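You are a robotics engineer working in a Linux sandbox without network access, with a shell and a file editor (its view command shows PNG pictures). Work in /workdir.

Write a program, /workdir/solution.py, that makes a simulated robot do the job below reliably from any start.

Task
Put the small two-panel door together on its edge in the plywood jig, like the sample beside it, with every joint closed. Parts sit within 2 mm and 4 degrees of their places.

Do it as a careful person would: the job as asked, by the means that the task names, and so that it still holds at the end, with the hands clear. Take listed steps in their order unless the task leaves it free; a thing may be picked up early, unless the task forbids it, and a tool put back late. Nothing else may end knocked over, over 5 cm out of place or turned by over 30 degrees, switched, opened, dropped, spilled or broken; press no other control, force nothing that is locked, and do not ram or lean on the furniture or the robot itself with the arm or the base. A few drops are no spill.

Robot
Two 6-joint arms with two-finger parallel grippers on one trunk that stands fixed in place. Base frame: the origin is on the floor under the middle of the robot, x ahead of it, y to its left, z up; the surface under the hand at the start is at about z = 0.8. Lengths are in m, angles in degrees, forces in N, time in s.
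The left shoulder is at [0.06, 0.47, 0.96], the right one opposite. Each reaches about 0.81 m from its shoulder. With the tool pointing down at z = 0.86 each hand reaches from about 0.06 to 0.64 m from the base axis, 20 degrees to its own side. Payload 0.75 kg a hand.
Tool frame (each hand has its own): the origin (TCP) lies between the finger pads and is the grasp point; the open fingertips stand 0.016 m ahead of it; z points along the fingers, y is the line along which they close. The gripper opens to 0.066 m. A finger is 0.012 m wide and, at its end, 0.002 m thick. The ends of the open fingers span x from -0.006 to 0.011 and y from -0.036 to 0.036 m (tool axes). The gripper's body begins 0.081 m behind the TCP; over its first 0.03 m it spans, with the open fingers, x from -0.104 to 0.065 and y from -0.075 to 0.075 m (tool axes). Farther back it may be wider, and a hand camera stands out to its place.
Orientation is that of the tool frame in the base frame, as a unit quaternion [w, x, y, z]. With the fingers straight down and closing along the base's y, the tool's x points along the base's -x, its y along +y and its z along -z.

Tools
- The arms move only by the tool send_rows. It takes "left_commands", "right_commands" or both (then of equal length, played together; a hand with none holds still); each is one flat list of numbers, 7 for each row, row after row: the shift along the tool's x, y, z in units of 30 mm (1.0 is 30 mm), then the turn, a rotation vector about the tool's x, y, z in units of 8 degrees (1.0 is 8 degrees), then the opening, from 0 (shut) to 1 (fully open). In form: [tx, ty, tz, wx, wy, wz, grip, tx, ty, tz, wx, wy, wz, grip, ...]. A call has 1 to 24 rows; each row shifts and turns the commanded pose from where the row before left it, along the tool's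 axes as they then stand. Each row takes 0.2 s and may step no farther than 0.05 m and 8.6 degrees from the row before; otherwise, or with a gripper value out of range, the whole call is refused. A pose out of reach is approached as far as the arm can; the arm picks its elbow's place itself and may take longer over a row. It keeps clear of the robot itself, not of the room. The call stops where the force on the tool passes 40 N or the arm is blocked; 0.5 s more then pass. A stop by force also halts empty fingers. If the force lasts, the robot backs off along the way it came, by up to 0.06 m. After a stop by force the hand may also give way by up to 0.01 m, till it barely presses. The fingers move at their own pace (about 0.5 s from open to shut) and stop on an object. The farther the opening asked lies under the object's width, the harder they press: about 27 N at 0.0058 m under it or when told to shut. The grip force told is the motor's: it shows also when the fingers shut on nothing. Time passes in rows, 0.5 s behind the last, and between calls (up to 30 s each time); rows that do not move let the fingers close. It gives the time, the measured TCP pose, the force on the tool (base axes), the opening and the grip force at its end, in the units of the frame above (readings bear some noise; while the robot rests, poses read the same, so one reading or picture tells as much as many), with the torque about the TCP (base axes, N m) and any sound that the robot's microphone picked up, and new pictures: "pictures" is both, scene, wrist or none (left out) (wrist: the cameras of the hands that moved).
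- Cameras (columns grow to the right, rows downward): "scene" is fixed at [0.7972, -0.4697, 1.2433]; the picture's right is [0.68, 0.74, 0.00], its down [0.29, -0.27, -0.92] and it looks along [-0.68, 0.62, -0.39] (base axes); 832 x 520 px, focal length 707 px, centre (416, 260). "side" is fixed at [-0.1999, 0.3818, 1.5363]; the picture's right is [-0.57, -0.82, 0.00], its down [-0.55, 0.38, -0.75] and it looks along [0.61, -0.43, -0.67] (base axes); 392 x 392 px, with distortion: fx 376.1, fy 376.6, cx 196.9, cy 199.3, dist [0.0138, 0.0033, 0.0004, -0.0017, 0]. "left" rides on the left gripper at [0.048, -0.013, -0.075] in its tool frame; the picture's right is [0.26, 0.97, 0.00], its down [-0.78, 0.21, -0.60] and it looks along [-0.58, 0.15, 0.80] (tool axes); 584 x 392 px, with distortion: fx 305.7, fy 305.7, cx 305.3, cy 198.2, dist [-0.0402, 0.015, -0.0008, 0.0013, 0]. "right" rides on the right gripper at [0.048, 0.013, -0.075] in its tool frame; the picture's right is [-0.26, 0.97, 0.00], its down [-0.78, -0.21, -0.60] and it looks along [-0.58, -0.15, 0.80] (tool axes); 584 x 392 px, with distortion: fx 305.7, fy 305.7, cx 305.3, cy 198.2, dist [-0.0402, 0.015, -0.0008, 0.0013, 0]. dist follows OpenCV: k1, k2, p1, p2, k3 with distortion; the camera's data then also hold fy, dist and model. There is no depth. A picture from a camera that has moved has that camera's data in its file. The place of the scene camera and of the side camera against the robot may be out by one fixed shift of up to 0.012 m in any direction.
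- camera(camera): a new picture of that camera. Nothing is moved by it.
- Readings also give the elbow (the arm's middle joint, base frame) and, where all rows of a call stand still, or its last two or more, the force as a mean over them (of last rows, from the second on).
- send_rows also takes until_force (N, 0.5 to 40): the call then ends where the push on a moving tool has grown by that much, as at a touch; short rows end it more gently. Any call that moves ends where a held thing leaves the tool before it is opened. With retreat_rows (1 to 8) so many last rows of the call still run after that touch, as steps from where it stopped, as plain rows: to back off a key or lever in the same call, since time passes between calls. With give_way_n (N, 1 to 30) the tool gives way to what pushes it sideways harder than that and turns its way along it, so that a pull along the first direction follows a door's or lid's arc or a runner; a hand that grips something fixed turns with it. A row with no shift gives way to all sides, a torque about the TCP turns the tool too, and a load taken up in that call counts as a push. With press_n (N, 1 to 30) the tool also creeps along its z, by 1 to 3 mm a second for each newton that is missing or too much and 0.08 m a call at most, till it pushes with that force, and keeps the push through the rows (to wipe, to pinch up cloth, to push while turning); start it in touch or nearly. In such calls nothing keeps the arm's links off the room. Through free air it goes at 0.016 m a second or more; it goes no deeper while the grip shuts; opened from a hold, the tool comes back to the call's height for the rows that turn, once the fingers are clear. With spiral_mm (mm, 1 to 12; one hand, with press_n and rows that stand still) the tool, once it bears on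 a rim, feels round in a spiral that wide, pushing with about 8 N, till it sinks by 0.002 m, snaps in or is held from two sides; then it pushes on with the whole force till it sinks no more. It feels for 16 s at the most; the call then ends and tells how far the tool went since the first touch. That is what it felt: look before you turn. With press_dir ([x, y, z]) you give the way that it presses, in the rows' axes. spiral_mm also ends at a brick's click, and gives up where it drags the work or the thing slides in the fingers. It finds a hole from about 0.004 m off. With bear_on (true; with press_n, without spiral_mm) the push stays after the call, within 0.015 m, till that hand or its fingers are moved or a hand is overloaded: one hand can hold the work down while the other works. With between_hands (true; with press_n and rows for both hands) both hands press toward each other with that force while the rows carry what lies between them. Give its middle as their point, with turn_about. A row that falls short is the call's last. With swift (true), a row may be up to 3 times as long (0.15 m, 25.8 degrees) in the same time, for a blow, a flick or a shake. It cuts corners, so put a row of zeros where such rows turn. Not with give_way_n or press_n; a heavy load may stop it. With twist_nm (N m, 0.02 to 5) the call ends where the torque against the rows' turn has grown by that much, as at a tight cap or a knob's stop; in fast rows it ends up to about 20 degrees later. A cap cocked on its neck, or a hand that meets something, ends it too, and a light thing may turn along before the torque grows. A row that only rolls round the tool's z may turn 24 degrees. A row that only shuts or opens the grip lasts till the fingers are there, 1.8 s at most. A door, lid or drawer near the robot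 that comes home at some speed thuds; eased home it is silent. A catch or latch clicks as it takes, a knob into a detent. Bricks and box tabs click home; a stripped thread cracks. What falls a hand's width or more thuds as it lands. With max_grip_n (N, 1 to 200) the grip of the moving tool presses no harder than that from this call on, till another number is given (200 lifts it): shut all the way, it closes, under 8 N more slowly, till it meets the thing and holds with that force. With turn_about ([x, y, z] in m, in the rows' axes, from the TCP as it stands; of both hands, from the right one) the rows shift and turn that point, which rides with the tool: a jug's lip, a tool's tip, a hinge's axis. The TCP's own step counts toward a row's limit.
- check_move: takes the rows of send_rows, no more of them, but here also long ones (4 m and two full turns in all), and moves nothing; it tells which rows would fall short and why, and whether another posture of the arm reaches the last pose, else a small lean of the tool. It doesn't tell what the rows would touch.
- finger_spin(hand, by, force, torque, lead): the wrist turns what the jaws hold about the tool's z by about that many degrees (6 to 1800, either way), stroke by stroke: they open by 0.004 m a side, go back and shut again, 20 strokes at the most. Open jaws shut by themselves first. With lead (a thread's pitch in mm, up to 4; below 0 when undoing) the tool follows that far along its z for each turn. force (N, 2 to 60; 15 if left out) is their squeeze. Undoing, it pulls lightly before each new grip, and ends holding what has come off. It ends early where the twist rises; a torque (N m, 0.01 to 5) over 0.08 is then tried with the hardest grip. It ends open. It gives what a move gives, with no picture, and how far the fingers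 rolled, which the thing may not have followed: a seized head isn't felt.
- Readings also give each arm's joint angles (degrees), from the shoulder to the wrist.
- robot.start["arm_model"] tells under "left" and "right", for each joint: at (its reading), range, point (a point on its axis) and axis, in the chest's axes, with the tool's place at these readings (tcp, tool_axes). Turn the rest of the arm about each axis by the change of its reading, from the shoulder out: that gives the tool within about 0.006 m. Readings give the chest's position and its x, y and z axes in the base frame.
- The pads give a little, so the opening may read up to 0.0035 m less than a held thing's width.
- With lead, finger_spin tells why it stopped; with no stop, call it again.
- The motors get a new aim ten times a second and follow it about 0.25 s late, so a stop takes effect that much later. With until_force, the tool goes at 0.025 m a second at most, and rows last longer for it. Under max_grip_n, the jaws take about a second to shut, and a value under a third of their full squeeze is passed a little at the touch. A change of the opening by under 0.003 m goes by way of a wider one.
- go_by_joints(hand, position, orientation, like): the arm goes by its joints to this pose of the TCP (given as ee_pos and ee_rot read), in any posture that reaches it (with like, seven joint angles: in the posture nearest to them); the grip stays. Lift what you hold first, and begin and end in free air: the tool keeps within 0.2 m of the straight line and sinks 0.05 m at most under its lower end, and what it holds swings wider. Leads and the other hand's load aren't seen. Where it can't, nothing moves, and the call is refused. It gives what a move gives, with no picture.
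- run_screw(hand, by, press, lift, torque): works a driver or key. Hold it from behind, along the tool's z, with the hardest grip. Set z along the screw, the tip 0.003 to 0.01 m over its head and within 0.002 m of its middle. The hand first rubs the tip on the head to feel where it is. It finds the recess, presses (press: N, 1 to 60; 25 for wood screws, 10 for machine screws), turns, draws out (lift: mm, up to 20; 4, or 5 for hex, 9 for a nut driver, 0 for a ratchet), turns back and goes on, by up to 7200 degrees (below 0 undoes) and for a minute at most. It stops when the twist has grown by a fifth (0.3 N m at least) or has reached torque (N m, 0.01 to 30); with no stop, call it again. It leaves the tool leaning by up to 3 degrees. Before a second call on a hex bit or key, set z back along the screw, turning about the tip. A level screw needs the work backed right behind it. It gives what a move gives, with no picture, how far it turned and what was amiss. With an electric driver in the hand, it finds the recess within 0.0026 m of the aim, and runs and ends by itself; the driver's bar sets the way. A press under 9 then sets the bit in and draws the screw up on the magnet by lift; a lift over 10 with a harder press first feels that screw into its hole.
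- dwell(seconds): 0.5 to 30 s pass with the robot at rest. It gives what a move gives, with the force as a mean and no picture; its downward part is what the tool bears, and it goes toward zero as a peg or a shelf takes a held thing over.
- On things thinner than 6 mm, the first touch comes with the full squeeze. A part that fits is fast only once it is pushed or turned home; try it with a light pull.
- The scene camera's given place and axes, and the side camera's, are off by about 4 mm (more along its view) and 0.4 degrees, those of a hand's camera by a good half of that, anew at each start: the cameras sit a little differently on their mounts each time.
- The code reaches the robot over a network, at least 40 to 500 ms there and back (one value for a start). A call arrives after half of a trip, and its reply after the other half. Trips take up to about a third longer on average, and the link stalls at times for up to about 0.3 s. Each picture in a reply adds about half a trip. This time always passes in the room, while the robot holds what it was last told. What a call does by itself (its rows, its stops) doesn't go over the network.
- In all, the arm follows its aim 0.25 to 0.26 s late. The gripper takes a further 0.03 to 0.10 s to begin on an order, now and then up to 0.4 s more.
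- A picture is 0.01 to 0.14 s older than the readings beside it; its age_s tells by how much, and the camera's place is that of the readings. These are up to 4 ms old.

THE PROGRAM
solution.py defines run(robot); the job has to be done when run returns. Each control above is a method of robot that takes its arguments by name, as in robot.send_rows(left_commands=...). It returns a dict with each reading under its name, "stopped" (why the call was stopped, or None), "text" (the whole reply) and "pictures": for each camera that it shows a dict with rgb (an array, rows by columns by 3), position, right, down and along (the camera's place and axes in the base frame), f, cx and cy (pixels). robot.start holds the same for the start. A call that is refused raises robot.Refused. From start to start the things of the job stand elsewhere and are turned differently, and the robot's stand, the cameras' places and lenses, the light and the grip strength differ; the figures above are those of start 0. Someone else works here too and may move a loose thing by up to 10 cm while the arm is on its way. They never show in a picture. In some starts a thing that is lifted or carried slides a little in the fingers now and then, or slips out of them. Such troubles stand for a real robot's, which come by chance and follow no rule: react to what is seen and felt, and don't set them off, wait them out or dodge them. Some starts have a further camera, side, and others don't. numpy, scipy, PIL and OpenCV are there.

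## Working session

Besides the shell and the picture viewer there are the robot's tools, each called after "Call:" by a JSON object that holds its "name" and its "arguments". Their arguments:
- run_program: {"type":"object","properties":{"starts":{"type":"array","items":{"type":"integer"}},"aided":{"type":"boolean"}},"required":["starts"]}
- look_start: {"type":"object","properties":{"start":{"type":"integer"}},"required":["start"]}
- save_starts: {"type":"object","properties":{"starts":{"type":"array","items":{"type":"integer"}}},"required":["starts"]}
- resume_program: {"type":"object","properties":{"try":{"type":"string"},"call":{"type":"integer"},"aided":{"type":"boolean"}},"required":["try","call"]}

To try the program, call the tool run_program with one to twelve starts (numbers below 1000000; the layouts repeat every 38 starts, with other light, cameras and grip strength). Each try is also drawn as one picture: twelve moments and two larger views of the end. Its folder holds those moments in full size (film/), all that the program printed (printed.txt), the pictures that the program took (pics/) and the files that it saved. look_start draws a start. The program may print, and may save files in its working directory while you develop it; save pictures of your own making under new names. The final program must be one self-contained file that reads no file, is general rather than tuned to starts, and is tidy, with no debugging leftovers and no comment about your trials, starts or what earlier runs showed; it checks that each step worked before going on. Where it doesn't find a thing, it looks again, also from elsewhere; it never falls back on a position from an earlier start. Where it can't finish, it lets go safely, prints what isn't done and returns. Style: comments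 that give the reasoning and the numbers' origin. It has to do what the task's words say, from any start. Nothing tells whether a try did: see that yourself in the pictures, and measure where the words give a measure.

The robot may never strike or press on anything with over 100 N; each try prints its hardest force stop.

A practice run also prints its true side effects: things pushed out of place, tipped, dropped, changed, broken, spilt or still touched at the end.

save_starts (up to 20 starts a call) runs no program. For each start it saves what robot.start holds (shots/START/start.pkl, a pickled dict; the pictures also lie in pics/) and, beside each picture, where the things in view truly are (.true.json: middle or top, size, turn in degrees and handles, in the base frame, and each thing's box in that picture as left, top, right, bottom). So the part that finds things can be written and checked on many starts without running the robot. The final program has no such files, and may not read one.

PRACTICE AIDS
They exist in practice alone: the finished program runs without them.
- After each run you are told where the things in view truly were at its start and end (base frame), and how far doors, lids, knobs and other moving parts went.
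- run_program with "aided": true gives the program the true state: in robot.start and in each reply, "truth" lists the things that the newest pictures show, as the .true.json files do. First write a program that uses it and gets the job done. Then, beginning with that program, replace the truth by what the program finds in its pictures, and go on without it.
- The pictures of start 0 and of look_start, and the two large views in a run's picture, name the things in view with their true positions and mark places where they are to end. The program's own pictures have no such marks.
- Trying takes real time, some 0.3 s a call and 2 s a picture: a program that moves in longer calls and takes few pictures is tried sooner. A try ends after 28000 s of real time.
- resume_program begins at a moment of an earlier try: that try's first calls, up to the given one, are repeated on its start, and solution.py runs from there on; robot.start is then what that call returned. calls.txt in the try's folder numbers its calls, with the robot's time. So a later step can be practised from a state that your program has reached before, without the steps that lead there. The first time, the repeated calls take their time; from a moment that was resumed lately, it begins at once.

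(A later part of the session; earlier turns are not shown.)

```bash
cd /workdir; cat src/p3_belief.py src/p2_body.py
```

```text
# --------------------------------------------------------------------------------------
# What is known: one Kalman filter over the poses of arms, cameras and things
# --------------------------------------------------------------------------------------

class Belief:
    """Frames, and the joint covariance P of their errors (six entries each)."""

    def __init__(self):
        self.frames, self.P = [], np.zeros((0, 0))

    def correct(self, x):
        for frame, step in zip(self.frames, x.reshape(-1, 6)):
            frame.correct(step)

    def save(self):
        return self.P.copy(), [dict(vars(frame)) for frame in self.frames]

    def restore(self, saved):
        self.P = saved[0].copy()
        for frame, state in zip(self.frames, saved[1]):
            vars(frame).update(state)


class Frame:
    """An uncertain pose, given in its parent's axes."""

    def __init__(self, belief, local, sigma, parent=None):
        self.belief, self.span = belief, slice(len(belief.P), len(belief.P) + 6)
        belief.frames.append(self)
        belief.P = np.pad(belief.P, (0, 6))
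        self.put(local, sigma, parent)

    @property
    def T(self):
        return self.local if self.parent is None else self.parent.T @ self.local

    def put(self, local, sigma, parent=None):
        self.local, self.parent = local, parent
        self.fade(0, sigma)

    def fade(self, keep, sigma):
        """Keeps that share of the frame's error, and adds new ones (six sizes, or a mode a row)."""
        P, modes = self.belief.P, np.diag(sigma) if np.ndim(sigma) == 1 else sigma
        P[self.span] *= keep
        P[:, self.span] *= keep
        P[self.span, self.span] += modes.T @ modes

    def correct(self, step):
        self.local = nudge(self.local, step)

    def own_jacobian(self):
        return np.eye(6)

    def jacobian(self, at):
        """How the belief's entries shift the point `at`, riding with this frame, and turn it."""
        J = np.zeros((6, len(self.belief.P))) if self.parent is None else self.parent.jacobian(at)
        axes = np.eye(3) if self.parent is None else self.parent.T[:3, :3]
        carry = np.r_[lever(at - self.T[:3, 3]), np.eye(6)[3:]]
        J[:, self.span] = carry @ np.kron(np.eye(2), axes) @ self.own_jacobian()
        return J

    def attach(self, parent):
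        """From now on the frame rides with `parent`, or with None it stays where it is."""
        T, P = self.T, self.belief.P
        J, origin = self.jacobian(T[:3, 3]), np.eye(4)
        if parent is not None:
            J, origin = J - parent.jacobian(T[:3, 3]), parent.T
        change = np.eye(len(P))
        change[self.span] = np.kron(np.eye(2), origin[:3, :3].T) @ J
        self.belief.P = change @ P @ change.T
        self.local, self.parent = inverse(origin) @ T, parent


class Joints(Frame):
    """The tool's pose at the joint readings q; its six errors are the joints' zero offsets."""

    offsets = q = np.zeros(6)

    def correct(self, step):
        self.offsets = self.offsets + step
        self.local = forward(self.q + self.offsets)

    def own_jacobian(self):
        return jacobian(self.q + self.offsets)


class Thing(Frame):
    """A fixture or a part. A `snug` part stands in a slot.

    By the odds of its `grooves` a part is taken to be of a `kind`. That is also the `shape`
    that is fitted to pictures once it is certain; until then its `blank` is.
    """

    def __init__(self, belief, name, shape, T, sigma):
        super().__init__(belief, T, sigma)
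        self.name, self.shape, self.kind, self.blank = name, shape, shape, shape
        self.snug, self.grooves = False, np.zeros(2)

    @property
    def solid(self):
        return self.shape.boxes, self.T


# --------------------------------------------------------------------------------------
# Pictures, and the fit of known shapes to their edges
# --------------------------------------------------------------------------------------

BINS = 12


def camera_pose(picture):
    u, _, v = np.linalg.svd(np.array([picture[k] for k in ("right", "down", "along")], float).T)
    return pose(u @ v, picture["position"])


class View:
    """One picture with its edges, its wood colours and where the robot hides the view."""

    def __init__(self, picture, camera, robot_solids):
        self.camera, self.robot_solids = camera, robot_solids
        self.focal = np.array([picture["f"], picture.get("fy", picture["f"])])
        self.centre = np.array([picture["cx"], picture["cy"]]) - 0.5
        self.dist = np.array(picture.get("dist", np.zeros(5)), float)
        rgb = cv2.GaussianBlur(np.float32(picture["rgb"]), (0, 0), 0.7)
        self.size = np.array(rgb.shape[1::-1])
        self.image = rgb @ np.float32([[1 / 3, 1, -0.5], [1 / 3, 0, 1], [1 / 3, -1, -0.5]])

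        # Warmth is log(red / blue) over that of the pale bench: about 0.45 on plywood and
        # 0.6 to 1.3 on maple, whatever the brightness. The casts differ by up to 0.15.
        self.light = rgb.max(-1)
        warmth = np.log((rgb[..., 0] + 2) / (rgb[..., 2] + 2))
        pale = (self.light > 100) & (warmth < 0.25)
        tint, self.bench_light = [np.median(v[pale]) if pale.sum() > 2000 else usual
                                  for v, usual in ((warmth, 0.07), (self.light, 170))]
        self.warmth = warmth - tint

        # The robot is black; so is its table, hence only black within its outline counts.
        black = np.uint8((self.light < 100) & (self.light - rgb.min(-1) < 8 + 0.25 * self.light))
        black = cv2.dilate(cv2.morphologyEx(black, cv2.MORPH_OPEN, np.ones((3, 3))), np.ones((9, 9)))
        grid = np.stack(np.meshgrid(*[np.arange(4, n + 4, 8) for n in self.size]), -1)
        outline = cast(self.T[:3, 3], self.rays(grid), robot_solids)[1] >= 0
        outline = cv2.dilate(np.uint8(outline.reshape(grid.shape[:2])), np.ones((5, 5)))
        self.hidden = black * np.kron(outline, np.ones((8, 8)))[:len(rgb), :self.size[0]] > 0
        self.hidden = np.pad(self.hidden[4:-4, 4:-4], 4, constant_values=True)

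    @property
    def T(self):
        return self.camera.T

    def to_edge(self):
        """For each of BINS directions, how many eighths of a pixel off such an edge runs."""
        level = cv2.GaussianBlur(self.image[..., 0], (0, 0), 1.5)[..., None] + 25
        gx, gy = (cv2.Sobel(self.image, cv2.CV_32F, *k, scale=250) / level for k in ((1, 0), (0, 1)))
        a, b, c = (gx * gx).sum(-1), (gy * gy).sum(-1), (gx * gy).sum(-1)
        angle, size = np.arctan2(2 * c, a - b) / 2, np.sqrt((a + b) / 2 + np.hypot((a - b) / 2, c))
        edges = cv2.Canny(np.int16(size * np.cos(angle)), np.int16(size * np.sin(angle)), 50, 100,
                          L2gradient=True) * ~self.hidden > 0
        return np.stack([cv2.convertScaleAbs(np.minimum(32, cv2.distanceTransform(
            np.uint8(~edges | (np.cos(2 * (angle - k * np.pi / BINS)) < np.cos(30 * DEG))),
            cv2.DIST_L2, 3)), alpha=8) for k in range(BINS)])

    def colour_odds(self, wood):
        """For each pixel, the log odds that it shows this wood. Maple is warmer than plywood."""
        if wood == "maple":
            odds = (self.warmth - 0.62) * 8
        else:
            odds = np.minimum((self.warmth - 0.2) * 8, (0.6 * self.bench_light - self.light) / 15)
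        return cv2.dilate(np.clip(odds, -2, 0.5), np.ones((3, 3)))

    def nearness(self, u, bins, blur):
        """Whether the places u can be seen, and from 0 to 1 how near to such edges they are."""
        seen, index = self.pixel(u)
        return seen, np.exp(-0.5 * (np.arange(256) / (8 * blur)) ** 2)[self.to_edge[(bins, *index)]]

    def project(self, X):
        T = self.T
        local = T[:3, :3].T @ X.reshape(-1, 3).T - (T[:3, 3] @ T[:3, :3])[:, None]
        x, y = np.clip(local[:2] / np.maximum(local[2], MM), -1.6, 1.6)
        (k1, k2, p1, p2), r = self.dist[:4], x * x + y * y
        scale = 1 + (k1 + k2 * r) * r + 2 * p2 * x + 2 * p1 * y
        return np.stack([(x * scale + p2 * r) * self.focal[0] + self.centre[0],
                         (y * scale + p1 * r) * self.focal[1] + self.centre[1]], -1).reshape(X.shape[:-1] + (2,))

    def slope(self, X):
        """How the pixels of the points X change with them (2 x 3 each)."""
        steps = self.project(X[..., None, :] + np.eye(4, 3) * 1e-6)
        return np.swapaxes(steps[..., :3, :] - steps[..., 3:, :], -1, -2) / 1e-6

    def rays(self, pixels):
        x = cv2.undistortPoints(((pixels - self.centre) / self.focal).reshape(-1, 1, 2),
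                                np.eye(3), self.dist)[:, 0]
        return np.c_[x, np.ones(len(x))] @ self.T[:3, :3].T

    def pixel(self, u):
        """Whether the places u can be seen, and their index into the picture."""
        index = tuple(np.clip(u[..., k] + 0.5, 0, self.size[k] - 1).astype(int) for k in (1, 0))
        return ~self.hidden[index], index

    def sees(self, X, solids):
        """Which of the points X are in the picture and hidden by neither solids nor robot."""
        eye = self.T[:3, 3]
        return self.pixel(self.project(X))[0] & ((X - eye) @ self.T[:3, 2] > 0.03) & in_sight(eye, X, solids)

    def outline(self, shape, T, solids, pitch, whole=False):
        """Points about `pitch` pixels apart on the shape's edges that no solid hides.

        Gives their numbers, places, pixels and the edges' normals in the picture.
        """
        camera, R = self.T, T[:3, :3]
        eye, X = camera[:3, 3], apply(T, shape.points)
        facing = unit((eye - X) @ R)
        k = np.flatnonzero((np.maximum((shape.face_a * facing).sum(1), (shape.face_b * facing).sum(1)) > 0.02)
                           & ((X - eye) @ camera[:3, 2] > 0.03))
        u = self.project(X[k])
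        along = self.project(X[k] + shape.along[k] @ R.T * MM) - u
        scale = np.linalg.norm(along, axis=1) + 1e-9
        keep = (shape.rank[k] % np.maximum(1, np.round(pitch / (1.5 * scale))) == 0) \
            & (shape.to_corner[k] / MM * scale > 2) & (whole | ((u > -30) & (u < self.size + 30)).all(1))
        k, u, along = k[keep], u[keep], along[keep]
        proud = X[k] + (shape.face_a + shape.face_b)[k] @ R.T * (shape.ease + 0.2 * MM)
        keep = cast(eye, proud - eye, solids)[0] > 1
        return k[keep], X[k[keep]], u[keep], unit(along[keep])[:, ::-1] * [1, -1]

    def edges_near(self, u, normal, window):
        """Along each normal, the offset of the likeliest edge and its contrast."""
        s = np.arange(-window - 2, window + 2.1, 0.5)
        line = u[:, None] + s[:, None] * normal[:, None]
        profile = sum(cv2.remap(self.image, np.float32(line + (normal[:, ::-1] * [a, -a])[:, None]),
                                None, cv2.INTER_LINEAR, borderMode=cv2.BORDER_REPLICATE)
                      for a in (-1.2, 0, 1.2)) / 3
        change = np.linalg.norm(profile[:, 3:] - profile[:, :-3], axis=-1) / 1.5
        a, b, c, s = change[:, :-2], change[:, 1:-1], change[:, 2:], s[1:-4] + 0.75
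        contrast = b / ((profile[:, 4:-1, 0] + profile[:, 1:-4, 0]) / 2 + 25)
        contrast *= (b >= a) & (b > c) & (contrast > 0.025)
        best = np.arange(len(u)), (np.minimum(contrast, 0.12) * np.exp(-0.85 * (s / window) ** 2)).argmax(1)
        return s[best[1]] + 0.25 * ((a - c) / np.minimum(a - 2 * b + c, -1e-6))[best], contrast[best]


def direction_bin(normal):
    return np.round(np.arctan2(normal[..., 1], normal[..., 0]) / np.pi * BINS).astype(int) % BINS


def against(view, thing):
    """How the belief's entries move the thing against the view's camera (6 x entries)."""
    at = thing.T[:3, 3]
    return thing.jacobian(at) - view.camera.jacobian(at)


def search(frame, pairs, solids, rng):
    """Tries poses all over the frame's uncertainty; gives the correction that fits best.

    A cross-entropy search on the distance to like-running edges. It is left out where
    the outlines are known to a pixel or so, which `fit` takes in by itself.
    """
    P = frame.belief.P
    G = frame.jacobian(frame.T[:3, 3])
    modes = np.linalg.solve(np.linalg.cholesky(G @ P @ G.T + 1e-12 * np.eye(6)), G @ P).T
    groups = []
    for view, thing in pairs:
        k, X, u, normal = view.outline(thing.shape, thing.T, solids, 5)
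        # A long edge counts little more than a short one, which alone fixes the way along it.
        edge = thing.shape.edge[k]
        keep = rng.random(len(k)) < 1.3 / np.sqrt(np.bincount(edge)[edge])
        X, u, normal = X[keep], u[keep], normal[keep]
        J = view.slope(X) @ lever(X - thing.T[:3, 3]) @ (against(view, thing) @ modes)
        groups.append((view, u, direction_bin(normal), J))
    shifts = np.concatenate([np.linalg.norm(group[3], axis=(1, 2)) for group in groups])
    if len(shifts) < 15 or np.percentile(shifts, 80) < 1.5:
        return np.zeros(len(P))
    every = len(shifts) // 400 + 1
    tries = rng.normal(size=(1500, 6))
    for blur in np.geomspace(np.clip(np.median(shifts) / 2, 2, 6), 1.2, 9):
        score = -0.5 * (tries ** 2).sum(1)
        for view, u, bins, J in groups:
            seen, near = view.nearness(u[::every] + np.tensordot(tries, J[::every], (1, 2)), bins[::every], blur)
            score += np.where(seen, near, 0.35).sum(1)
        best = tries[np.argsort(-score)[:40]]
        scatter = rng.multivariate_normal(np.zeros(6), 0.4 * np.cov(best.T) + 1e-5 * np.eye(6), 480)
        tries = np.r_[best, np.tile(best, (12, 1)) + scatter]
    return modes @ best[0]


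def measure(view, thing, solids, window):
    """Edge offsets in pixels, their weights, and how they change with the thing's step."""
    k, X, u, normal = view.outline(thing.shape, thing.T, solids, 5)
    edge, apart = thing.shape.edge[k], u[:, None] - u
    # Two edges that nearly coincide in the picture blur into one, and tell nothing.
    twin = (np.abs((apart * normal[:, None]).sum(-1)) < 3) & ((apart ** 2).sum(-1) < 30) \
        & (np.abs(normal @ normal.T) > 0.9) & (edge[:, None] != edge)
    keep, eye = view.pixel(u)[0], view.T[:3, 3]
    if keep.any() and thing.shape.wood == "walnut":
        # Inner edges of dark wood are too faint to blur its outline, and too round from nearby.
        outer = np.any([cast(eye, view.rays(u + beside), [thing.solid])[1] < 0 for beside in (normal, -normal)], 0)
        twin &= outer | ~outer[:, None]
        keep &= np.linalg.norm(X - eye, axis=1) > np.where(outer, 0.07, 0.12)
    keep &= ~twin.any(1)
    if not keep.any():
        return None
    X, normal, edge = X[keep], normal[keep], edge[keep]
    offset, contrast = view.edges_near(u[keep], normal, window)
    # A point is good to 0.3 px, but those of one edge share another 0.2 px; edges that lie
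    # on the bench are smeared by their shadow.
    length = np.bincount(edge)[edge]
    weight = np.minimum(contrast / 0.08, 1) / (0.09 + 0.04 * length)
    weight[X[:, 2] < BENCH + 2 * MM] *= 0.1
    slope = (normal[:, None] @ view.slope(X) @ lever(X - thing.T[:3, 3]))[:, 0]
    return offset, weight, slope, length ** -0.5


def fit(belief, pairs, solids, start):
    """Updates the belief from the edges of (view, thing) pairs, beginning at `start`.

    An iterated filter step with robust weights. `solids` gives the present occluders.
    Returns the share of edge points that were found, and how many there were to find.
    """
    x, P = start, belief.P
    belief.correct(x)
    for window in (4, 3, 2):
        occluders = solids()
        seen = [(view, thing, *edges) for view, thing in pairs
                if (edges := measure(view, thing, occluders, window))]
        if not seen:
            belief.correct(-x)
            return 0.0, 0
        G = np.concatenate([against(view, thing) for view, thing, *_ in seen])
        # The shapes are not exact, so no picture tells more than this.
        S = G @ P @ G.T + np.diag(np.tile(spread(0.1, 0.05), len(seen)) ** 2)
        y = now = (G @ x).reshape(-1, 6)
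        for cut in np.linspace(window, window / 2, 5):
            A, b = np.zeros_like(S), np.zeros(len(S))
            for n, (_, _, offset, weight, g, _) in enumerate(seen):
                miss = offset - g @ (y[n] - now[n])
                gw = g.T * weight * np.maximum(1 - (miss / cut) ** 2, 0) ** 2
                block = slice(6 * n, 6 * n + 6)
                A[block, block], b[block] = gw @ g, gw @ (offset + g @ now[n])
            gain = np.linalg.inv(np.eye(len(S)) + A @ S)
            y = (S @ gain @ b).reshape(-1, 6)
        x, before = P @ G.T @ gain @ b, x
        belief.correct(x - before)
    P = P - P @ G.T @ gain @ A @ G @ P
    belief.P = (P + P.T) / 2
    # An edge is found within 0.9 px, or from nearby within the 0.45 mm that its rounding blurs.
    found = np.concatenate([(weight > 0) & (np.abs(offset - g @ (y[n] - now[n]))
                                            < np.maximum(0.9, np.linalg.norm(g[:, :3], axis=1) * 0.45 * MM))
                            for n, (_, _, offset, weight, g, _) in enumerate(seen)])
    return np.average(found, weights=np.concatenate([entry[-1] for entry in seen])), len(found)


# --------------------------------------------------------------------------------------
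# The arm's kinematics and outline
# --------------------------------------------------------------------------------------

# From robot.start["arm_model"]: upper arm (with its crank), forearm, wrist centre to TCP.
# Both arms are described with the right one's joint signs, from the shoulder.
UPPER, CRANK, FOREARM, HAND = 0.30585, 11.227 * DEG, 0.3, 0.2
TOOL_AT_ZERO = rot(90 * DEG * EY)
# Joint ranges less a margin; the elbow stays bent and the wrist off its singular straight.
JOINT_RANGE = np.array([[-165, -90, 26, -165, 14, -168], [165, 66, 168, 165, 121, 168]]) * DEG


def links(q):
    """Elbow, wrist centre, tool pose and joint axes for joint angles q (..., 6)."""
    def turn(axis, angle):
        return rot(angle[..., None] * axis)

    waist = turn(EZ, q[..., 0])
    elbow = (waist @ turn(EY, q[..., 1] + CRANK))[..., 2] * UPPER
    forearm = waist @ turn(EY, q[..., 1] + q[..., 2] - 90 * DEG)
    wrist = elbow + forearm[..., 0] * FOREARM
    hand = forearm @ turn(EX, q[..., 3]) @ turn(EY, q[..., 4])
    tool = pose(hand @ turn(EX, q[..., 5]) @ TOOL_AT_ZERO, wrist + hand[..., 0] * HAND)
    axes = [waist[..., 2], waist[..., 1], waist[..., 1], forearm[..., 0], hand[..., 1], hand[..., 0]]
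    return elbow, wrist, tool, axes


def forward(q):
    return links(q)[2]


def jacobian(q):
    elbow, wrist, tool, axes = links(q)
    arms = tool[:3, 3] - np.array([0 * elbow, 0 * elbow, elbow, wrist, wrist, wrist])
    return np.c_[np.cross(axes, arms), axes].T


def joints_for(T):
    """Joint angles for tool poses; beyond its reach the arm comes out straight."""
    wrist = T[..., :3, 3] - T[..., :3, 2] * HAND
    waist, out = np.arctan2(wrist[..., 1], wrist[..., 0]), np.hypot(wrist[..., 0], wrist[..., 1])
    cosine = ((wrist * wrist).sum(-1) - UPPER ** 2 - FOREARM ** 2) / (2 * UPPER * FOREARM)
    bend = np.arccos(np.clip(cosine, -1, 1))
    lean = np.arctan2(out, wrist[..., 2]) \
        - np.arctan2(FOREARM * np.sin(bend), UPPER + FOREARM * np.cos(bend))
    forearm = rot(waist[..., None] * EZ) @ rot((lean + bend - 90 * DEG)[..., None] * EY)
    M = np.swapaxes(forearm, -1, -2) @ T[..., :3, :3] @ TOOL_AT_ZERO.T
    return np.stack([waist, lean - CRANK, bend + CRANK, np.arctan2(M[..., 1, 0], -M[..., 2, 0]),
                     np.arccos(np.clip(M[..., 0, 0], -1, 1)),
                     np.arctan2(M[..., 0, 1], M[..., 0, 2])], -1)


def leeway(q):
    """How far the joints are from their ranges' ends, and the wrist from its singular place over the waist."""
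    out = UPPER * np.sin(q[..., 1] + CRANK) + FOREARM * np.sin(q[..., 1] + q[..., 2])
    return np.minimum(np.minimum(q - JOINT_RANGE[0], JOINT_RANGE[1] - q).min(-1), (out - 70 * MM) / UPPER)


OPEN = 66 * MM
# The gripper's outline in tool axes (mm), from the task's figures and side-on pictures of it.
# A finger's cross-sections: z, x from and to, and y from and to beyond half the opening.
FINGER = np.array([[16, -3, 8, 0, 2.5], [11, -5, 10, 0.4, 4.5], [5, -7, 12, 0.9, 7],
                   [-3, -10, 15, 1.5, 10], [-13, -14, 18, 2.3, 14], [-27, -20, 24, 3.4, 20],
                   [-44, -28, 30, 4.8, 26], [-58, -24, 24, 6, 27], [-75, -21, 21, 6, 27]]) * MM
# The fingers' rail, the motor, the housing on -x, the hand camera on +x and the wrist.
HOUSING = np.array([box((-37, 21), 152, (-98, -74)), box((-39, 20), 64, (-145, -98)),
                    box((-113, -39), 54, (-138, -92)), box((21, 65), 50, (-94, -70)),
                    box(60, 60, (-200, -145))])
HOUSING_SKIN = skin(HOUSING, 26 * MM)
LINK_RADIUS = 42 * MM


def finger_points(gap):
    return np.array([(x, side * (gap / 2 + y), z) for z, x0, x1, y0, y1 in FINGER
                     for x in (x0, (x0 + x1) / 2, x1) for y in (y0, y1) for side in (1, -1)])


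def gripper_points(gap):
    return np.r_[finger_points(gap), HOUSING_SKIN]


def gripper_boxes(gap):
    boxes = list(HOUSING)
    for (a, b), side in itertools.product(zip(FINGER, FINGER[1:]), (1, -1)):
        _, x0, x1, y0, y1 = (a + b) / 2
        inner, outer = side * (gap / 2 + y0), side * (gap / 2 + y1)
        boxes.append([[x0, min(inner, outer), b[0]], [x1, max(inner, outer), a[0]]])
    return np.array(boxes)
```

```bash
cd /workdir; cat src/p1_geometry.py; cat finalize.py build.py lg.sh ed.py; cat dev/wrap.py
```

```text
"""Puts the small two-panel door together on its edge in the plywood jig.

The order follows from the joints: the bottom stile into the jig, the three rails into its
mortises, the two panels down the rails' grooves, and the top stile onto the tenons.

The joints have half a millimetre of play, while the arms' readings are out by millimetres and
degrees. So the known shapes of the fixtures and parts are fitted to the edges in every picture,
and one Kalman filter keeps the poses of all things, cameras and arms consistent with them.
Each step is checked by the fingers' gap, the arm's height and new pictures. When a check fails,
the robot frees its hands, looks the bench over again and goes on from what it finds there.
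"""

import collections
import contextlib
import functools
import itertools

import cv2
import numpy as np
from scipy.spatial.transform import Rotation

MM = 0.001
DEG = np.pi / 180
BENCH = 0.8
EX, EY, EZ = np.eye(3)


class Setback(Exception):
    """A step did not work out; the job looks at things afresh and tries again."""


# --------------------------------------------------------------------------------------
# Poses (4 x 4 matrices; most helpers also take stacks of them)
# --------------------------------------------------------------------------------------

def unit(v):
    return v / np.maximum(np.linalg.norm(v, axis=-1, keepdims=True), 1e-12)


def skew(v):
    return np.cross(np.eye(3), np.asarray(v, float)[..., None, :])


def rot(vector):
    angle = np.linalg.norm(vector, axis=-1)[..., None, None]
    k = skew(unit(np.asarray(vector, float)))
    return np.eye(3) + np.sin(angle) * k + (1 - np.cos(angle)) * (k @ k)


def pose(R=np.eye(3), p=(0, 0, 0)):
    T = np.zeros(np.broadcast_shapes(np.shape(R)[:-2], np.shape(p)[:-1]) + (4, 4))
    T[..., :3, :3], T[..., :3, 3], T[..., 3, 3] = R, p, 1
    return T


def inverse(T):
    back = np.swapaxes(T[..., :3, :3], -1, -2)
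    return pose(back, -(back @ T[..., :3, 3:])[..., 0])


def apply(T, points):
    return points @ np.swapaxes(T[..., :3, :3], -1, -2) + T[..., None, :3, 3]


def moved(T, shift):
    return pose(T[..., :3, :3], T[..., :3, 3] + shift)


def backed(T, length):
    return moved(T, -length * T[..., :3, 2])


def nudge(T, step):
    """Shifts T by step[:3] and turns it about its own origin by step[3:]."""
    return pose(rot(step[..., 3:]) @ T[..., :3, :3], T[..., :3, 3] + step[..., :3])


def turn_about(point, vector):
    return pose(rot(vector), point) @ pose(p=-point)


def step_to(T, goal):
    """The step that nudges T onto goal."""
    turn = Rotation.from_matrix(goal[:3, :3] @ T[:3, :3].T).as_rotvec()
    return np.r_[goal[:3, 3] - T[:3, 3], turn]


def lever(arm):
    """How a point at `arm` from a frame's origin shifts with that frame's step (3 x 6)."""
    return np.concatenate([np.broadcast_to(np.eye(3), np.shape(arm) + (3,)), -skew(arm)], -1)


def spread(mm, degrees):
    return np.r_[np.ones(3) * mm * MM, np.ones(3) * degrees * DEG]


def box(x, y, z):
    """Low and high corner in metres from three sizes (centred) or ranges in millimetres."""
    return np.array([(-v / 2, v / 2) if np.isscalar(v) else v for v in (x, y, z)], float).T * MM


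def skin(boxes, pitch):
    """Points on the faces of boxes, at most `pitch` apart."""
    points = []
    for low, high in boxes:
        axes = [np.linspace(a, b, int(np.ceil((b - a) / pitch)) + 1) for a, b in zip(low, high)]
        grid = np.stack(np.meshgrid(*axes), -1).reshape(-1, 3)
        points.append(grid[((grid == low) | (grid == high)).any(1)])
    return np.concatenate(points)


def distance(points, solids, cap=50 * MM):
    """Signed distance of points to the nearest of solids (pairs of boxes and pose), up to cap."""
    flat = np.float32(points).reshape(-1, 3).T.copy()
    nearest = np.full(flat.shape[1], cap, np.float32)
    for boxes, T in solids:
        low, high = boxes[:, 0].min(0), boxes[:, 1].max(0)
        middle, reach = T[:3, :3] @ (high + low) / 2 + T[:3, 3], np.abs(T[:3, :3]) @ (high - low) / 2
        k = np.flatnonzero((np.abs(flat - np.float32(middle)[:, None])
                            < np.float32(reach + cap)[:, None]).all(0))
        local = np.float32(T[:3, :3].T) @ (flat[:, k] - np.float32(T[:3, 3:]))
        for low, high in np.float32(boxes) if len(k) else ():
            out = np.maximum(low[:, None] - local, local - high[:, None])
            gap = np.sqrt((np.maximum(out, 0) ** 2).sum(0)) + np.minimum(out.max(0), 0)
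            nearest[k] = np.minimum(nearest[k], gap)
    return nearest.reshape(np.shape(points)[:-1])


def grown(solids, margin):
    return [(boxes + [[-margin], [margin]], T) for boxes, T in solids]


def cast(eye, rays, solids):
    """For rays eye + t * ray: the t at which each first meets a solid, and which one."""
    depth, which = np.full(len(rays), np.inf), np.full(len(rays), -1)

    def entry(origin, slope, low, high):
        a, b = (low - origin)[:, None] * slope, (high - origin)[:, None] * slope
        near, far = np.minimum(a, b).max(0), np.maximum(a, b).min(0)
        return np.where((near < far) & (near > 0), near, np.inf)

    for n, (boxes, T) in enumerate(solids):
        origin, slope = (eye - T[:3, 3]) @ T[:3, :3], 1 / (T[:3, :3].T @ rays.T + 1e-12)
        low, high = boxes[:, 0].min(0), boxes[:, 1].max(0)
        within = ((low < origin) & (origin < high)).all()
        k = np.flatnonzero(within | (entry(origin, slope, low, high) < depth))
        if len(k):
            t = np.min([entry(origin, slope[:, k], *b) for b in boxes], 0)
            nearer = t < depth[k]
            depth[k[nearer]], which[k[nearer]] = t[nearer], n
    return depth, which


def in_sight(eye, X, solids):
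    return (cast(eye, X.reshape(-1, 3) - eye, solids)[0] > 1).reshape(X.shape[:-1])


# --------------------------------------------------------------------------------------
# The shapes of the parts and fixtures
# --------------------------------------------------------------------------------------

class Shape:
    """Boxes minus holes, with sample points every 1.5 mm along all outer edges.

    Rounded edges show `ease` mm inside the sharp ones.
    """

    def __init__(self, wood, solids, holes=(), ease=0.0):
        self.wood, self.ease, self.bulk = wood, ease * MM, np.array(solids)
        # The share of its edges that a true fit finds at the least; those of walnut are faint.
        self.least = 0.55 if wood == "walnut" else 0.7
        self.half = np.abs(self.bulk).max((0, 1))
        self.skin = skin(solids, 12 * MM)
        self.corners = skin(solids, 1.0)
        self.core = skin(self.bulk + [[2 * MM], [-2 * MM]], 30 * MM)
        cuts = [np.unique(np.round([b[:, k] for b in [*solids, *holes]], 7)) for k in range(3)]
        cells = np.stack(np.meshgrid(*[(c[1:] + c[:-1]) / 2 for c in cuts], indexing="ij"), -1)
        full = np.zeros(cells.shape[:3], bool)
        for group, value in ((solids, True), (holes, False)):
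            for low, high in group:
                full[((cells > low) & (cells < high)).all(-1)] = value
        self.boxes = np.array(list(self._merge(cuts, full)))
        rows = np.array(list(self._edges(cuts, full)))
        points, self.along, self.face_a, self.face_b = np.split(rows[:, :12], 4, 1)
        self.points = points - self.ease * (self.face_a + self.face_b)
        self.edge, self.rank = rows[:, 12:14].T.astype(int)
        self.to_corner = rows[:, 14]
        # A few points on every edge, for trying many poses at once.
        count = np.bincount(self.edge)[self.edge]
        few = (self.rank % 16 == 8) | ((self.rank == 0) & (count >= 8) & (count <= 18))
        self.frame = self.points[few], self.along[few], (self.face_a[few], self.face_b[few])

    @staticmethod
    def _merge(cuts, full):
        """Covers the full cells with few boxes, each grown as far as it goes."""
        todo = full.copy()
        while todo.any():
            low = np.argwhere(todo)[0]
            high = low + 1
            for k, (end, way) in itertools.product(range(3), ((high, 1), (low, -1))):
                while low[k] >= 0 and high[k] <= full.shape[k] \
                        and full[tuple(map(slice, low, high))].all():
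                    end[k] += way
                end[k] -= way
            todo[tuple(map(slice, low, high))] = False
            yield [[cuts[k][end[k]] for k in range(3)] for end in (low, high)]

    @staticmethod
    def _edges(cuts, full):
        """An outer edge runs where just one of the four cells round a grid line is full."""
        axes, padded, number = np.eye(3), np.pad(full, 1), 0
        for k, a, b in ((0, 1, 2), (1, 2, 0), (2, 0, 1)):
            for i, j, c in itertools.product(range(len(cuts[a])), range(len(cuts[b])), range(4)):
                four = padded.transpose(a, b, k)[i:i + 2, j:j + 2].reshape(4, -1)
                ends = np.flatnonzero(np.diff(np.int8(four[c] & (four.sum(0) == 1))))
                for start, stop in cuts[k][ends].reshape(-1, 2):
                    count, number = int((stop - start) / (1.5 * MM)), number + 1
                    for n in range(count):
                        s = (stop - start) * (n + 0.5) / count
                        point = axes[a] * cuts[a][i] + axes[b] * cuts[b][j] + axes[k] * (start + s)
                        yield [*point, *axes[k], *axes[a] * (1 - 2 * (c // 2)),
                               *axes[b] * (1 - 2 * (c % 2)), number, n - count // 2,
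                               min(s, stop - start - s)]


# Sizes in mm, measured from the hand cameras' pictures to about 0.2 mm. Every part's axes
# are those it has in the door: x along the stiles, y through the door, z up. The grooves
# are 6.4 wide for tenons and panel tongues of about 5.3, which leaves half a millimetre a side.
GROOVE = 6.4
STILE = Shape("maple", [box(260, 18, 35)],
              [box(244.4, GROOVE, (9.3, 17.5))]
              + [box(x, GROOVE, (-2.5, 17.5)) for x in ((-122.2, -102.8), 18.6, (102.8, 122.2))])
END_RAIL = Shape("maple", [box(35, 18, 100), box(18.4, 5.2, 138)],
                 [box((9.2, 17.5), GROOVE, 100)], ease=0.35)
CROSS_RAIL = Shape("maple", [box(34, 18, 100), box(17.6, 5.2, 138)],
                   [box(x, GROOVE, 100) for x in ((8.8, 17), (-17, -8.8))], ease=0.35)
PANEL = Shape("walnut", [box(93, 5.3, 115), box(68.5, 13, 90.5)], ease=0.3)
JIG = Shape("ply", [box(296, 67.4, (0, 27.6))], [box(261.6, 20, (12, 27.6))], ease=0.15)
PANEL_RACK = Shape("ply", [box(125, 100, (0, 35.8))],
                   [box(96.3, y, (4, 35.8)) for y in ((-35.2, -20.8), (20.8, 35.2))], ease=0.15)
RAIL_RACK = Shape("ply", [box(170, 60, (0, 23.8))],
                  [box((x - 3.8, x + 3.8), 21, (4, 23.8)) for x in (-58, 0, 58)], ease=0.15)
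SAMPLE = Shape("maple", [box(260, 18, (12, 182))],
               [box(x, y, (47, 147)) for x in ((-95, -17), (17, 95)) for y in ((-9, -3), (3, 9))],
               ease=0.1)
# Until it is seen where their grooves are, parts are fitted without them.
STILE_BLANK = Shape("maple", STILE.bulk)
RAIL_BLANK = Shape("maple", (END_RAIL.bulk + CROSS_RAIL.bulk) / 2, ease=0.35)

# The turns that leave a cube, and those that leave a part, looking the same.
CUBE = Rotation.create_group("O").as_matrix()
HALF_TURNS = pose(rot(np.pi * np.eye(4, 3, -1)))
SYMMETRIES = {STILE: HALF_TURNS[[0, 3]], END_RAIL: HALF_TURNS[:2], CROSS_RAIL: HALF_TURNS, PANEL: HALF_TURNS}


def trace(*words):
    pass
"""finalize.py [out] -> the self-contained program: src without its trace lines"""
import glob,re,sys,ast
src=''.join(open(f).read() for f in sorted(glob.glob('/workdir/src/p*.py')))
src=src.replace('\n\ndef trace(*words):\n    pass\n','')
src=''.join(l for l in src.splitlines(True) if not re.match(r'\s*trace\(',l))
assert 'trace' not in src
tree=ast.parse(src)
# unused names
names=[n.id for n in ast.walk(tree) if isinstance(n,ast.Name) and isinstance(n.ctx,ast.Load)]+[n.attr for n in ast.walk(tree) if isinstance(n,ast.Attribute) and isinstance(n.ctx,ast.Load)]
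for n in ast.walk(tree):
    if isinstance(n,(ast.FunctionDef,ast.ClassDef)) and n.name not in names and not n.name.startswith('__') and n.name!='run': print('unused def',n.name)
    if isinstance(n,ast.Name) and isinstance(n.ctx,ast.Store) and n.id not in names and n.id!='_': print('unused name',n.id,n.lineno)
    if isinstance(n,ast.Attribute) and isinstance(n.ctx,ast.Store) and n.attr not in names: print('unused attr',n.attr,n.lineno)
    if isinstance(n,ast.FunctionDef):
        loads={m.id for m in ast.walk(n) if isinstance(m,ast.Name) and isinstance(m.ctx,ast.Load)}
        for m in ast.walk(n):
            if isinstance(m,ast.Name) and isinstance(m.ctx,ast.Store) and m.id not in loads and m.id!='_': print('unused local',n.name,m.id)
        for a in n.args.args:
            if a.arg not in loads and a.arg!='self': print('unused arg',n.name,a.arg)
print(len(src.splitlines()),'lines, longest',max(map(len,src.splitlines())))
open(sys.argv[1] if len(sys.argv)>1 else '/workdir/solution.py','w').write(src)
"""build.py [parts...] -> concatenates src parts into dev/lib.py"""
import glob
src=''.join(open(f).read() for f in sorted(glob.glob('/workdir/src/p*.py')))
open('/workdir/dev/lib.py','w').write(src)
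#!/bin/bash
# lg.sh RUNDIR [from to] : key lines, or all lines in a range of calls
if [ -n "$2" ]; then awk -v a=$2 -v b=$3 '{if ($1+0>0) n=$1+0} (n>=a && n<=b)' runs/$1/log.txt | grep -v " groove " | sed 's/  */ /g; s/true yaw/yaw/; s/est tilt/est/' | cut -c1-190
else grep -E " plan |RELEARNT|SETBACK|STOPPED|SOUND|END cpu|WATCH|Error|Refused|LOST" runs/$1/log.txt | sed 's/  */ /g' | cut -c1-160 | awk '{k=$0; sub(/^ *[0-9]+ +[0-9]+/,"",k); if(k!=p) print; p=k}'; fi
def sub(f,*pairs):
    f='/workdir/src/'+[n for n in __import__('os').listdir('/workdir/src') if n.startswith(f)][0]; s=open(f).read()
    for a,b in zip(pairs[::2],pairs[1::2]):
        if isinstance(a,tuple):
            assert s.count(a[0])==1,(a[0],s.count(a[0])); i=s.index(a[0]); j=s.index(a[1],i) if a[1] else len(s); s=s[:i]+b+s[j:]
        else:
            assert s.count(a)==1,(a,s.count(a)); s=s.replace(a,b)
    open(f,'w').write(s)
"""Runs the job with logging, overlays, a record of replies and a watchdog."""
import os; os.environ['OPENBLAS_NUM_THREADS']='1'
import shutil, traceback
from dev import *
S=dict(job=None,robot=None,n=0,draw=True)
def fmt(w):
    if isinstance(w,Thing): return '%s#%d'%(w.name,w.span.start//6)
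    if isinstance(w,list): return '['+' '.join(fmt(x) for x in w)+']'
    return '%.2f'%w if isinstance(w,float) else str(w)
def in_jig(T): return inverse(S['job'].cell.fixtures[0].T)@T
NAMES={'stile':('door stile',),'rail':('end rail','cross rail'),'panel':('raised panel',)}
def where(part):
    T=in_jig(part.T); r=S['robot']; out='at %s rv %s'%(T[:3,3]*1000,Rotation.from_matrix(T[:3,:3]).as_rotvec()/DEG)
    ts=[t for t in (r.last.get('truth') or []) if t['name'] in NAMES[part.name]]
    if ts and S.get('jig') is not None:
        P=[(inverse(S['jig'])@tpose(t)) for t in ts]; k=np.argmin([np.linalg.norm(p[:3,3]-T[:3,3]) for p in P])
        out+=' ERR %s true yaw %s tilt %s est tilt %.1f'%((T[:3,3]-P[k][:3,3])*1000,ts[k]['yaw'],ts[k]['tilt'],np.degrees(np.arccos(np.clip(T[2,2],-1,1))))
    return out
def groove_truth(part,side):
    ts=[t for t in (S['robot'].last.get('truth') or []) if t['name'] in NAMES[part.name]]
    if not ts or S.get('jig') is None: return ''
    T=S['jig']@in_jig(part.T); t=min(ts,key=lambda t:np.linalg.norm(T[:3,3]-t['centre']))
    return 'TRUE %s yaw %s tilt %s axis %s'%(t['name'],t['yaw'],t['tilt'],side*T[:3,2 if part.name=='stile' else 0])
def tr(*a):
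    r=S['robot']; extra=''
    if a[0]=='track': a=(a[0],a[1],'/'.join('%.2f'%v for v in a[2]),'' if a[3] else 'LOST','col',float(a[4]))
    if a[0]=='candidate' and a[2]<.55 or a[0]=='located' and a[3]==20: return
    if a[0]=='groove': extra=groove_truth(a[1],a[2])
    if a[0] in('track','placed'): extra=where([w for w in a if isinstance(w,Thing)][0])
    if a[0]=='stock': extra=''.join('\n      %s %s %s %s'%(fmt(p),[k for k,v in vars(lib).items() if v is p.kind][0]+'?'*(p.kind is not p.shape),getattr(p,'grooves',''),where(p)) for p in a[1])
    log('%3d %5.0f'%(r.n,r.last.get('t',0)),*map(fmt,a),extra)
class Recorder:
    def __init__(s,robot):
        s.robot,s.start,s.Refused,s.n,s.last=robot,robot.start,robot.Refused,0,robot.start; s.keep('start',{},robot.start)
    def keep(s,name,kw,o):
        if S.get('replay'): return
        o=dict(o,pictures={k:{a:b for a,b in p.items() if a!='rgb'} for k,p in (o.get('pictures') or {}).items()})
        pickle.dump((name,kw,o),open('rec.pkl','ab'))
    def __getattr__(s,name):
        def f(**kw):
            o=getattr(s.robot,name)(**kw); s.n+=1; s.keep(name,kw,o); s.last=dict(o,t=o.get('t',s.last.get('t',0)),truth=o.get('truth') or (None if o.get('pictures') else s.last.get('truth')))
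            if o.get('stopped'): tr('STOPPED',o['stopped'],o['text'][:300].replace('\n',' | '))
            elif 'thud' in o['text'] or 'sound' in o['text']: tr('SOUND',[l for l in o['text'].split('\n') if 'thud' in l or 'sound' in l])
            return o
        return f
def hook():
    lib.trace=tr
    _v=Cell.view
    def view(s,name,picture):
        v=_v(s,name,picture); v.rgb=picture['rgb']; v.name=name; v.n=S['robot'].n; return v
    Cell.view=view
    _t=Cell.track
    def track(s,part,views,*a,**k):
        o=_t(s,part,views,*a,**k)
        if S['draw'] and len(views)<4:
            os.makedirs('ov',exist_ok=True)
            for v in views: cv2.imwrite('ov/%03d_%s.jpg'%(v.n,v.name),draw(v,v.rgb,s.fixtures+s.parts,2,hidden=False),[cv2.IMWRITE_JPEG_QUALITY,85])
        return o
    Cell.track=track
    _i=Job.__init__
    def init(s,robot): S['job']=s; _i(s,robot)
    Job.__init__=init
def far_first():
    _b=Job.best_start
    def best_start(s,part,seat,lenient):
        o=_b(s,part,seat,lenient)
        if seat is SEATS[0] and abs(in_jig(part.T)[1,3])<.1: o=(o[0]+30,*o[1:])
        return o
    Job.best_start=best_start
def start_number(): return int(os.getcwd().split('start')[-1])
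def run(robot,limit=1500):
    if not S.get('replay'): watchdog(limit); shutil.copy('/workdir/dev/lib.py','lib_used.py')
    S['robot']=robot=Recorder(robot); hook(); t0=time.process_time()
    tj=[t for t in robot.start.get('truth') or [] if t['name']=='sample door']
    if tj: S['jig']=pose(rot(90*DEG*EZ),(tj[0]['centre'][0]-.045,tj[0]['centre'][1]-.3,.8))
    try: lib.run(robot)
    except Exception: log(traceback.format_exc()); raise
    finally: tr('END cpu',time.process_time()-t0)
def drop_panel(which):
    """Lets the which-th carried panel fall somewhere along a travel."""
    rn=np.random.default_rng(start_number()); _t=Cell.travel; st=dict(seen=[],done=False,bad=0)
    def travel(s,arm,goal,margin=25*MM,pictures=None):
        p=arm.load
        if p and p.shape is PANEL and not st['done']:
            if p not in st['seen']: st['seen'].append(p)
            path=s.route(arm,goal,margin) if len(st['seen'])==which else None
            if path is not None:
                st['done']=True; path=np.array([arm.q,*path]); f=rn.uniform(.15,.95)*(len(path)-1); k=int(f)
                arm.follow([*path[1:k+1],path[k]+(f-k)*(path[k+1]-path[k])]); tr('plan DROP',in_jig(p.T)[:3,3]*1000)
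                try: arm.set_fingers(30*MM)
                except Setback: pass
                arm.set_fingers(0); raise Setback('dropped on purpose')
        return _t(s,arm,goal,margin,pictures)
    Cell.travel=travel
    _w=lib.withdraw
    def withdraw(cell):
        _w(cell); st['bad']+=st['done']
        if st['bad']>4: Job.next_step=lambda s:False
    lib.withdraw=withdraw
```

```bash
cd /workdir; cp -r src src_bak_0810; diff src_bak_0640/p9_hands.py src/p9_hands.py | head -80; diff src_bak_0640/pa_job.py src/pa_job.py; grep -h "candidate panel" runs/024_start1004/log.txt runs/024_start1006/log.txt | sed 's/  */ /g' | head -20
```

```text
53c53,55
<     if not -GIVE < arm.gap - width < 3 * MM:
---
>     # A panel that is taken at a slant may swing into line at once.
>     thickness = min(width, 2 * PANEL.half[1]) if part.shape is PANEL else width
>     if not thickness - GIVE < arm.gap < width + 3 * MM:
60c62
<     arm.load, arm.width = part, width
---
>     arm.load, arm.width = part, thickness
156a159,191
> 
> 
> def prise_up(cell, arm, part, G, width, seesaw):
>     trace("plan", "prise", part, arm.side, width * 1000, seesaw is not None, (part.T @ G)[:3, 2])
>     other = arm.mate
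>     cell.park(arm if seesaw else other)
>     if seesaw:
>         (press, turn), other.opening = seesaw, 0
>         above = other.reading_for(moved(part.T @ press, APPROACH * EZ))
>         if not cell.still_there(part, cell.views(cell.travel(other, above, pictures="both"))):
>             raise Setback("the panel is not where it was")
>         # It takes 4 N to tip the panel; 24 mm too far make about 9 N.
>         other.slide(moved(part.T @ press, 8 * MM * EZ))
>         other.slide(moved(part.T @ press, -24 * MM * EZ), pace=4 * MM, free=False)
>         trace("pressed", step_to(part.T @ press, other.T)[:3] * 1000)
>         part.put(part.T @ turn, spread(1, 1))
>     close_on(cell, arm, part, G, width)
>     if seesaw:
>         other.slide(moved(other.T, APPROACH * EZ))
>         cell.park(other)
>     views = cell.views(arm.slide(moved(arm.T, LIFT * EZ), pace=6 * MM, pictures="both"))
>     part.local = turn_about(PINCH, np.cross(part.local[:3, 1], EY) * np.sign(part.local[1, 1])) @ part.local
>     trace("prised", arm.gap * 1000)
>     if not see_load(cell, arm, views, 2):
>         lower_and_let_go(arm)
>         raise Setback("the panel did not come up as it should")
> 
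> 
> def rescue(cell, part):
>     """For a part that no hand can take as it lies: a step that helps, ready to be called, else None."""
>     act, make_plan = (prise_up, prising_plan) if part.kind is PANEL else (drag, drag_plan)
>     plan = None if in_reach(cell, part) else make_plan(cell, part)
>     return plan and functools.partial(act, cell, *plan)
152,153c152,153
<         return Grasps(*map(np.concatenate, zip(some(choice, choice.costs + placing, 200, self.cell.rng),
<                                                some(choice, choice.costs + 8, 100, self.cell.rng))))
---
>         return joined([some(choice, choice.costs + placing, 200, self.cell.rng),
>                        some(choice, choice.costs + 8, 100, self.cell.rng)])
175c175
<         cell, loose = self.cell, self.loose_parts()
---
>         cell, loose, self.chances = self.cell, self.loose_parts(), 2
185,186c185,186
<             if plan := drag_plan(cell, part):
<                 return drag(cell, *plan)
---
>             if step := rescue(cell, part):
>                 return step()
202d201
<                 self.chances = 2
209,210c208,209
<         if plan := drag_plan(cell, part):
<             return drag(cell, *plan)
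---
>         if step := rescue(cell, part):
>             return step()
216c215
<                 helps = in_reach(cell, part, 2) or drag_plan(cell, part)
---
>                 helps = in_reach(cell, part, 2) or rescue(cell, part)
234,235c233,234
<         if plan := drag_plan(self.cell, part):
<             return drag(self.cell, *plan)
---
>         if step := rescue(self.cell, part):
>             return step()
138 442 candidate panel 0.83 0 [389.07 172.29 860.99] 3.26 -5.955299 True 
174 587 candidate panel 0.81 1.00 [388.67 172.99 861.44] 3.92 1.9723256 True 
186 640 candidate panel 0.76 0.80 [510.46 259.96 857.3 ] -1.74 -2.1465468 False 
139 503 candidate panel 0.77 0 [339.8 218.55 861.55] 3.87 -6.051001 True 
139 503 candidate panel 0.56 1.00 [434.29 290.48 888.23] 30.59 -2.8467774 False 
205 773 candidate panel 0.63 0.84 [562.47 304.47 896.82] 48.64 19.978363 False 
223 858 candidate panel 0.57 0.99 [439.14 196.34 895.85] 47.62 -6.7080855 False 
251 995 candidate panel 0.57 1.00 [438.53 228.99 894.44] 47.86 -7.2373247 False 
```

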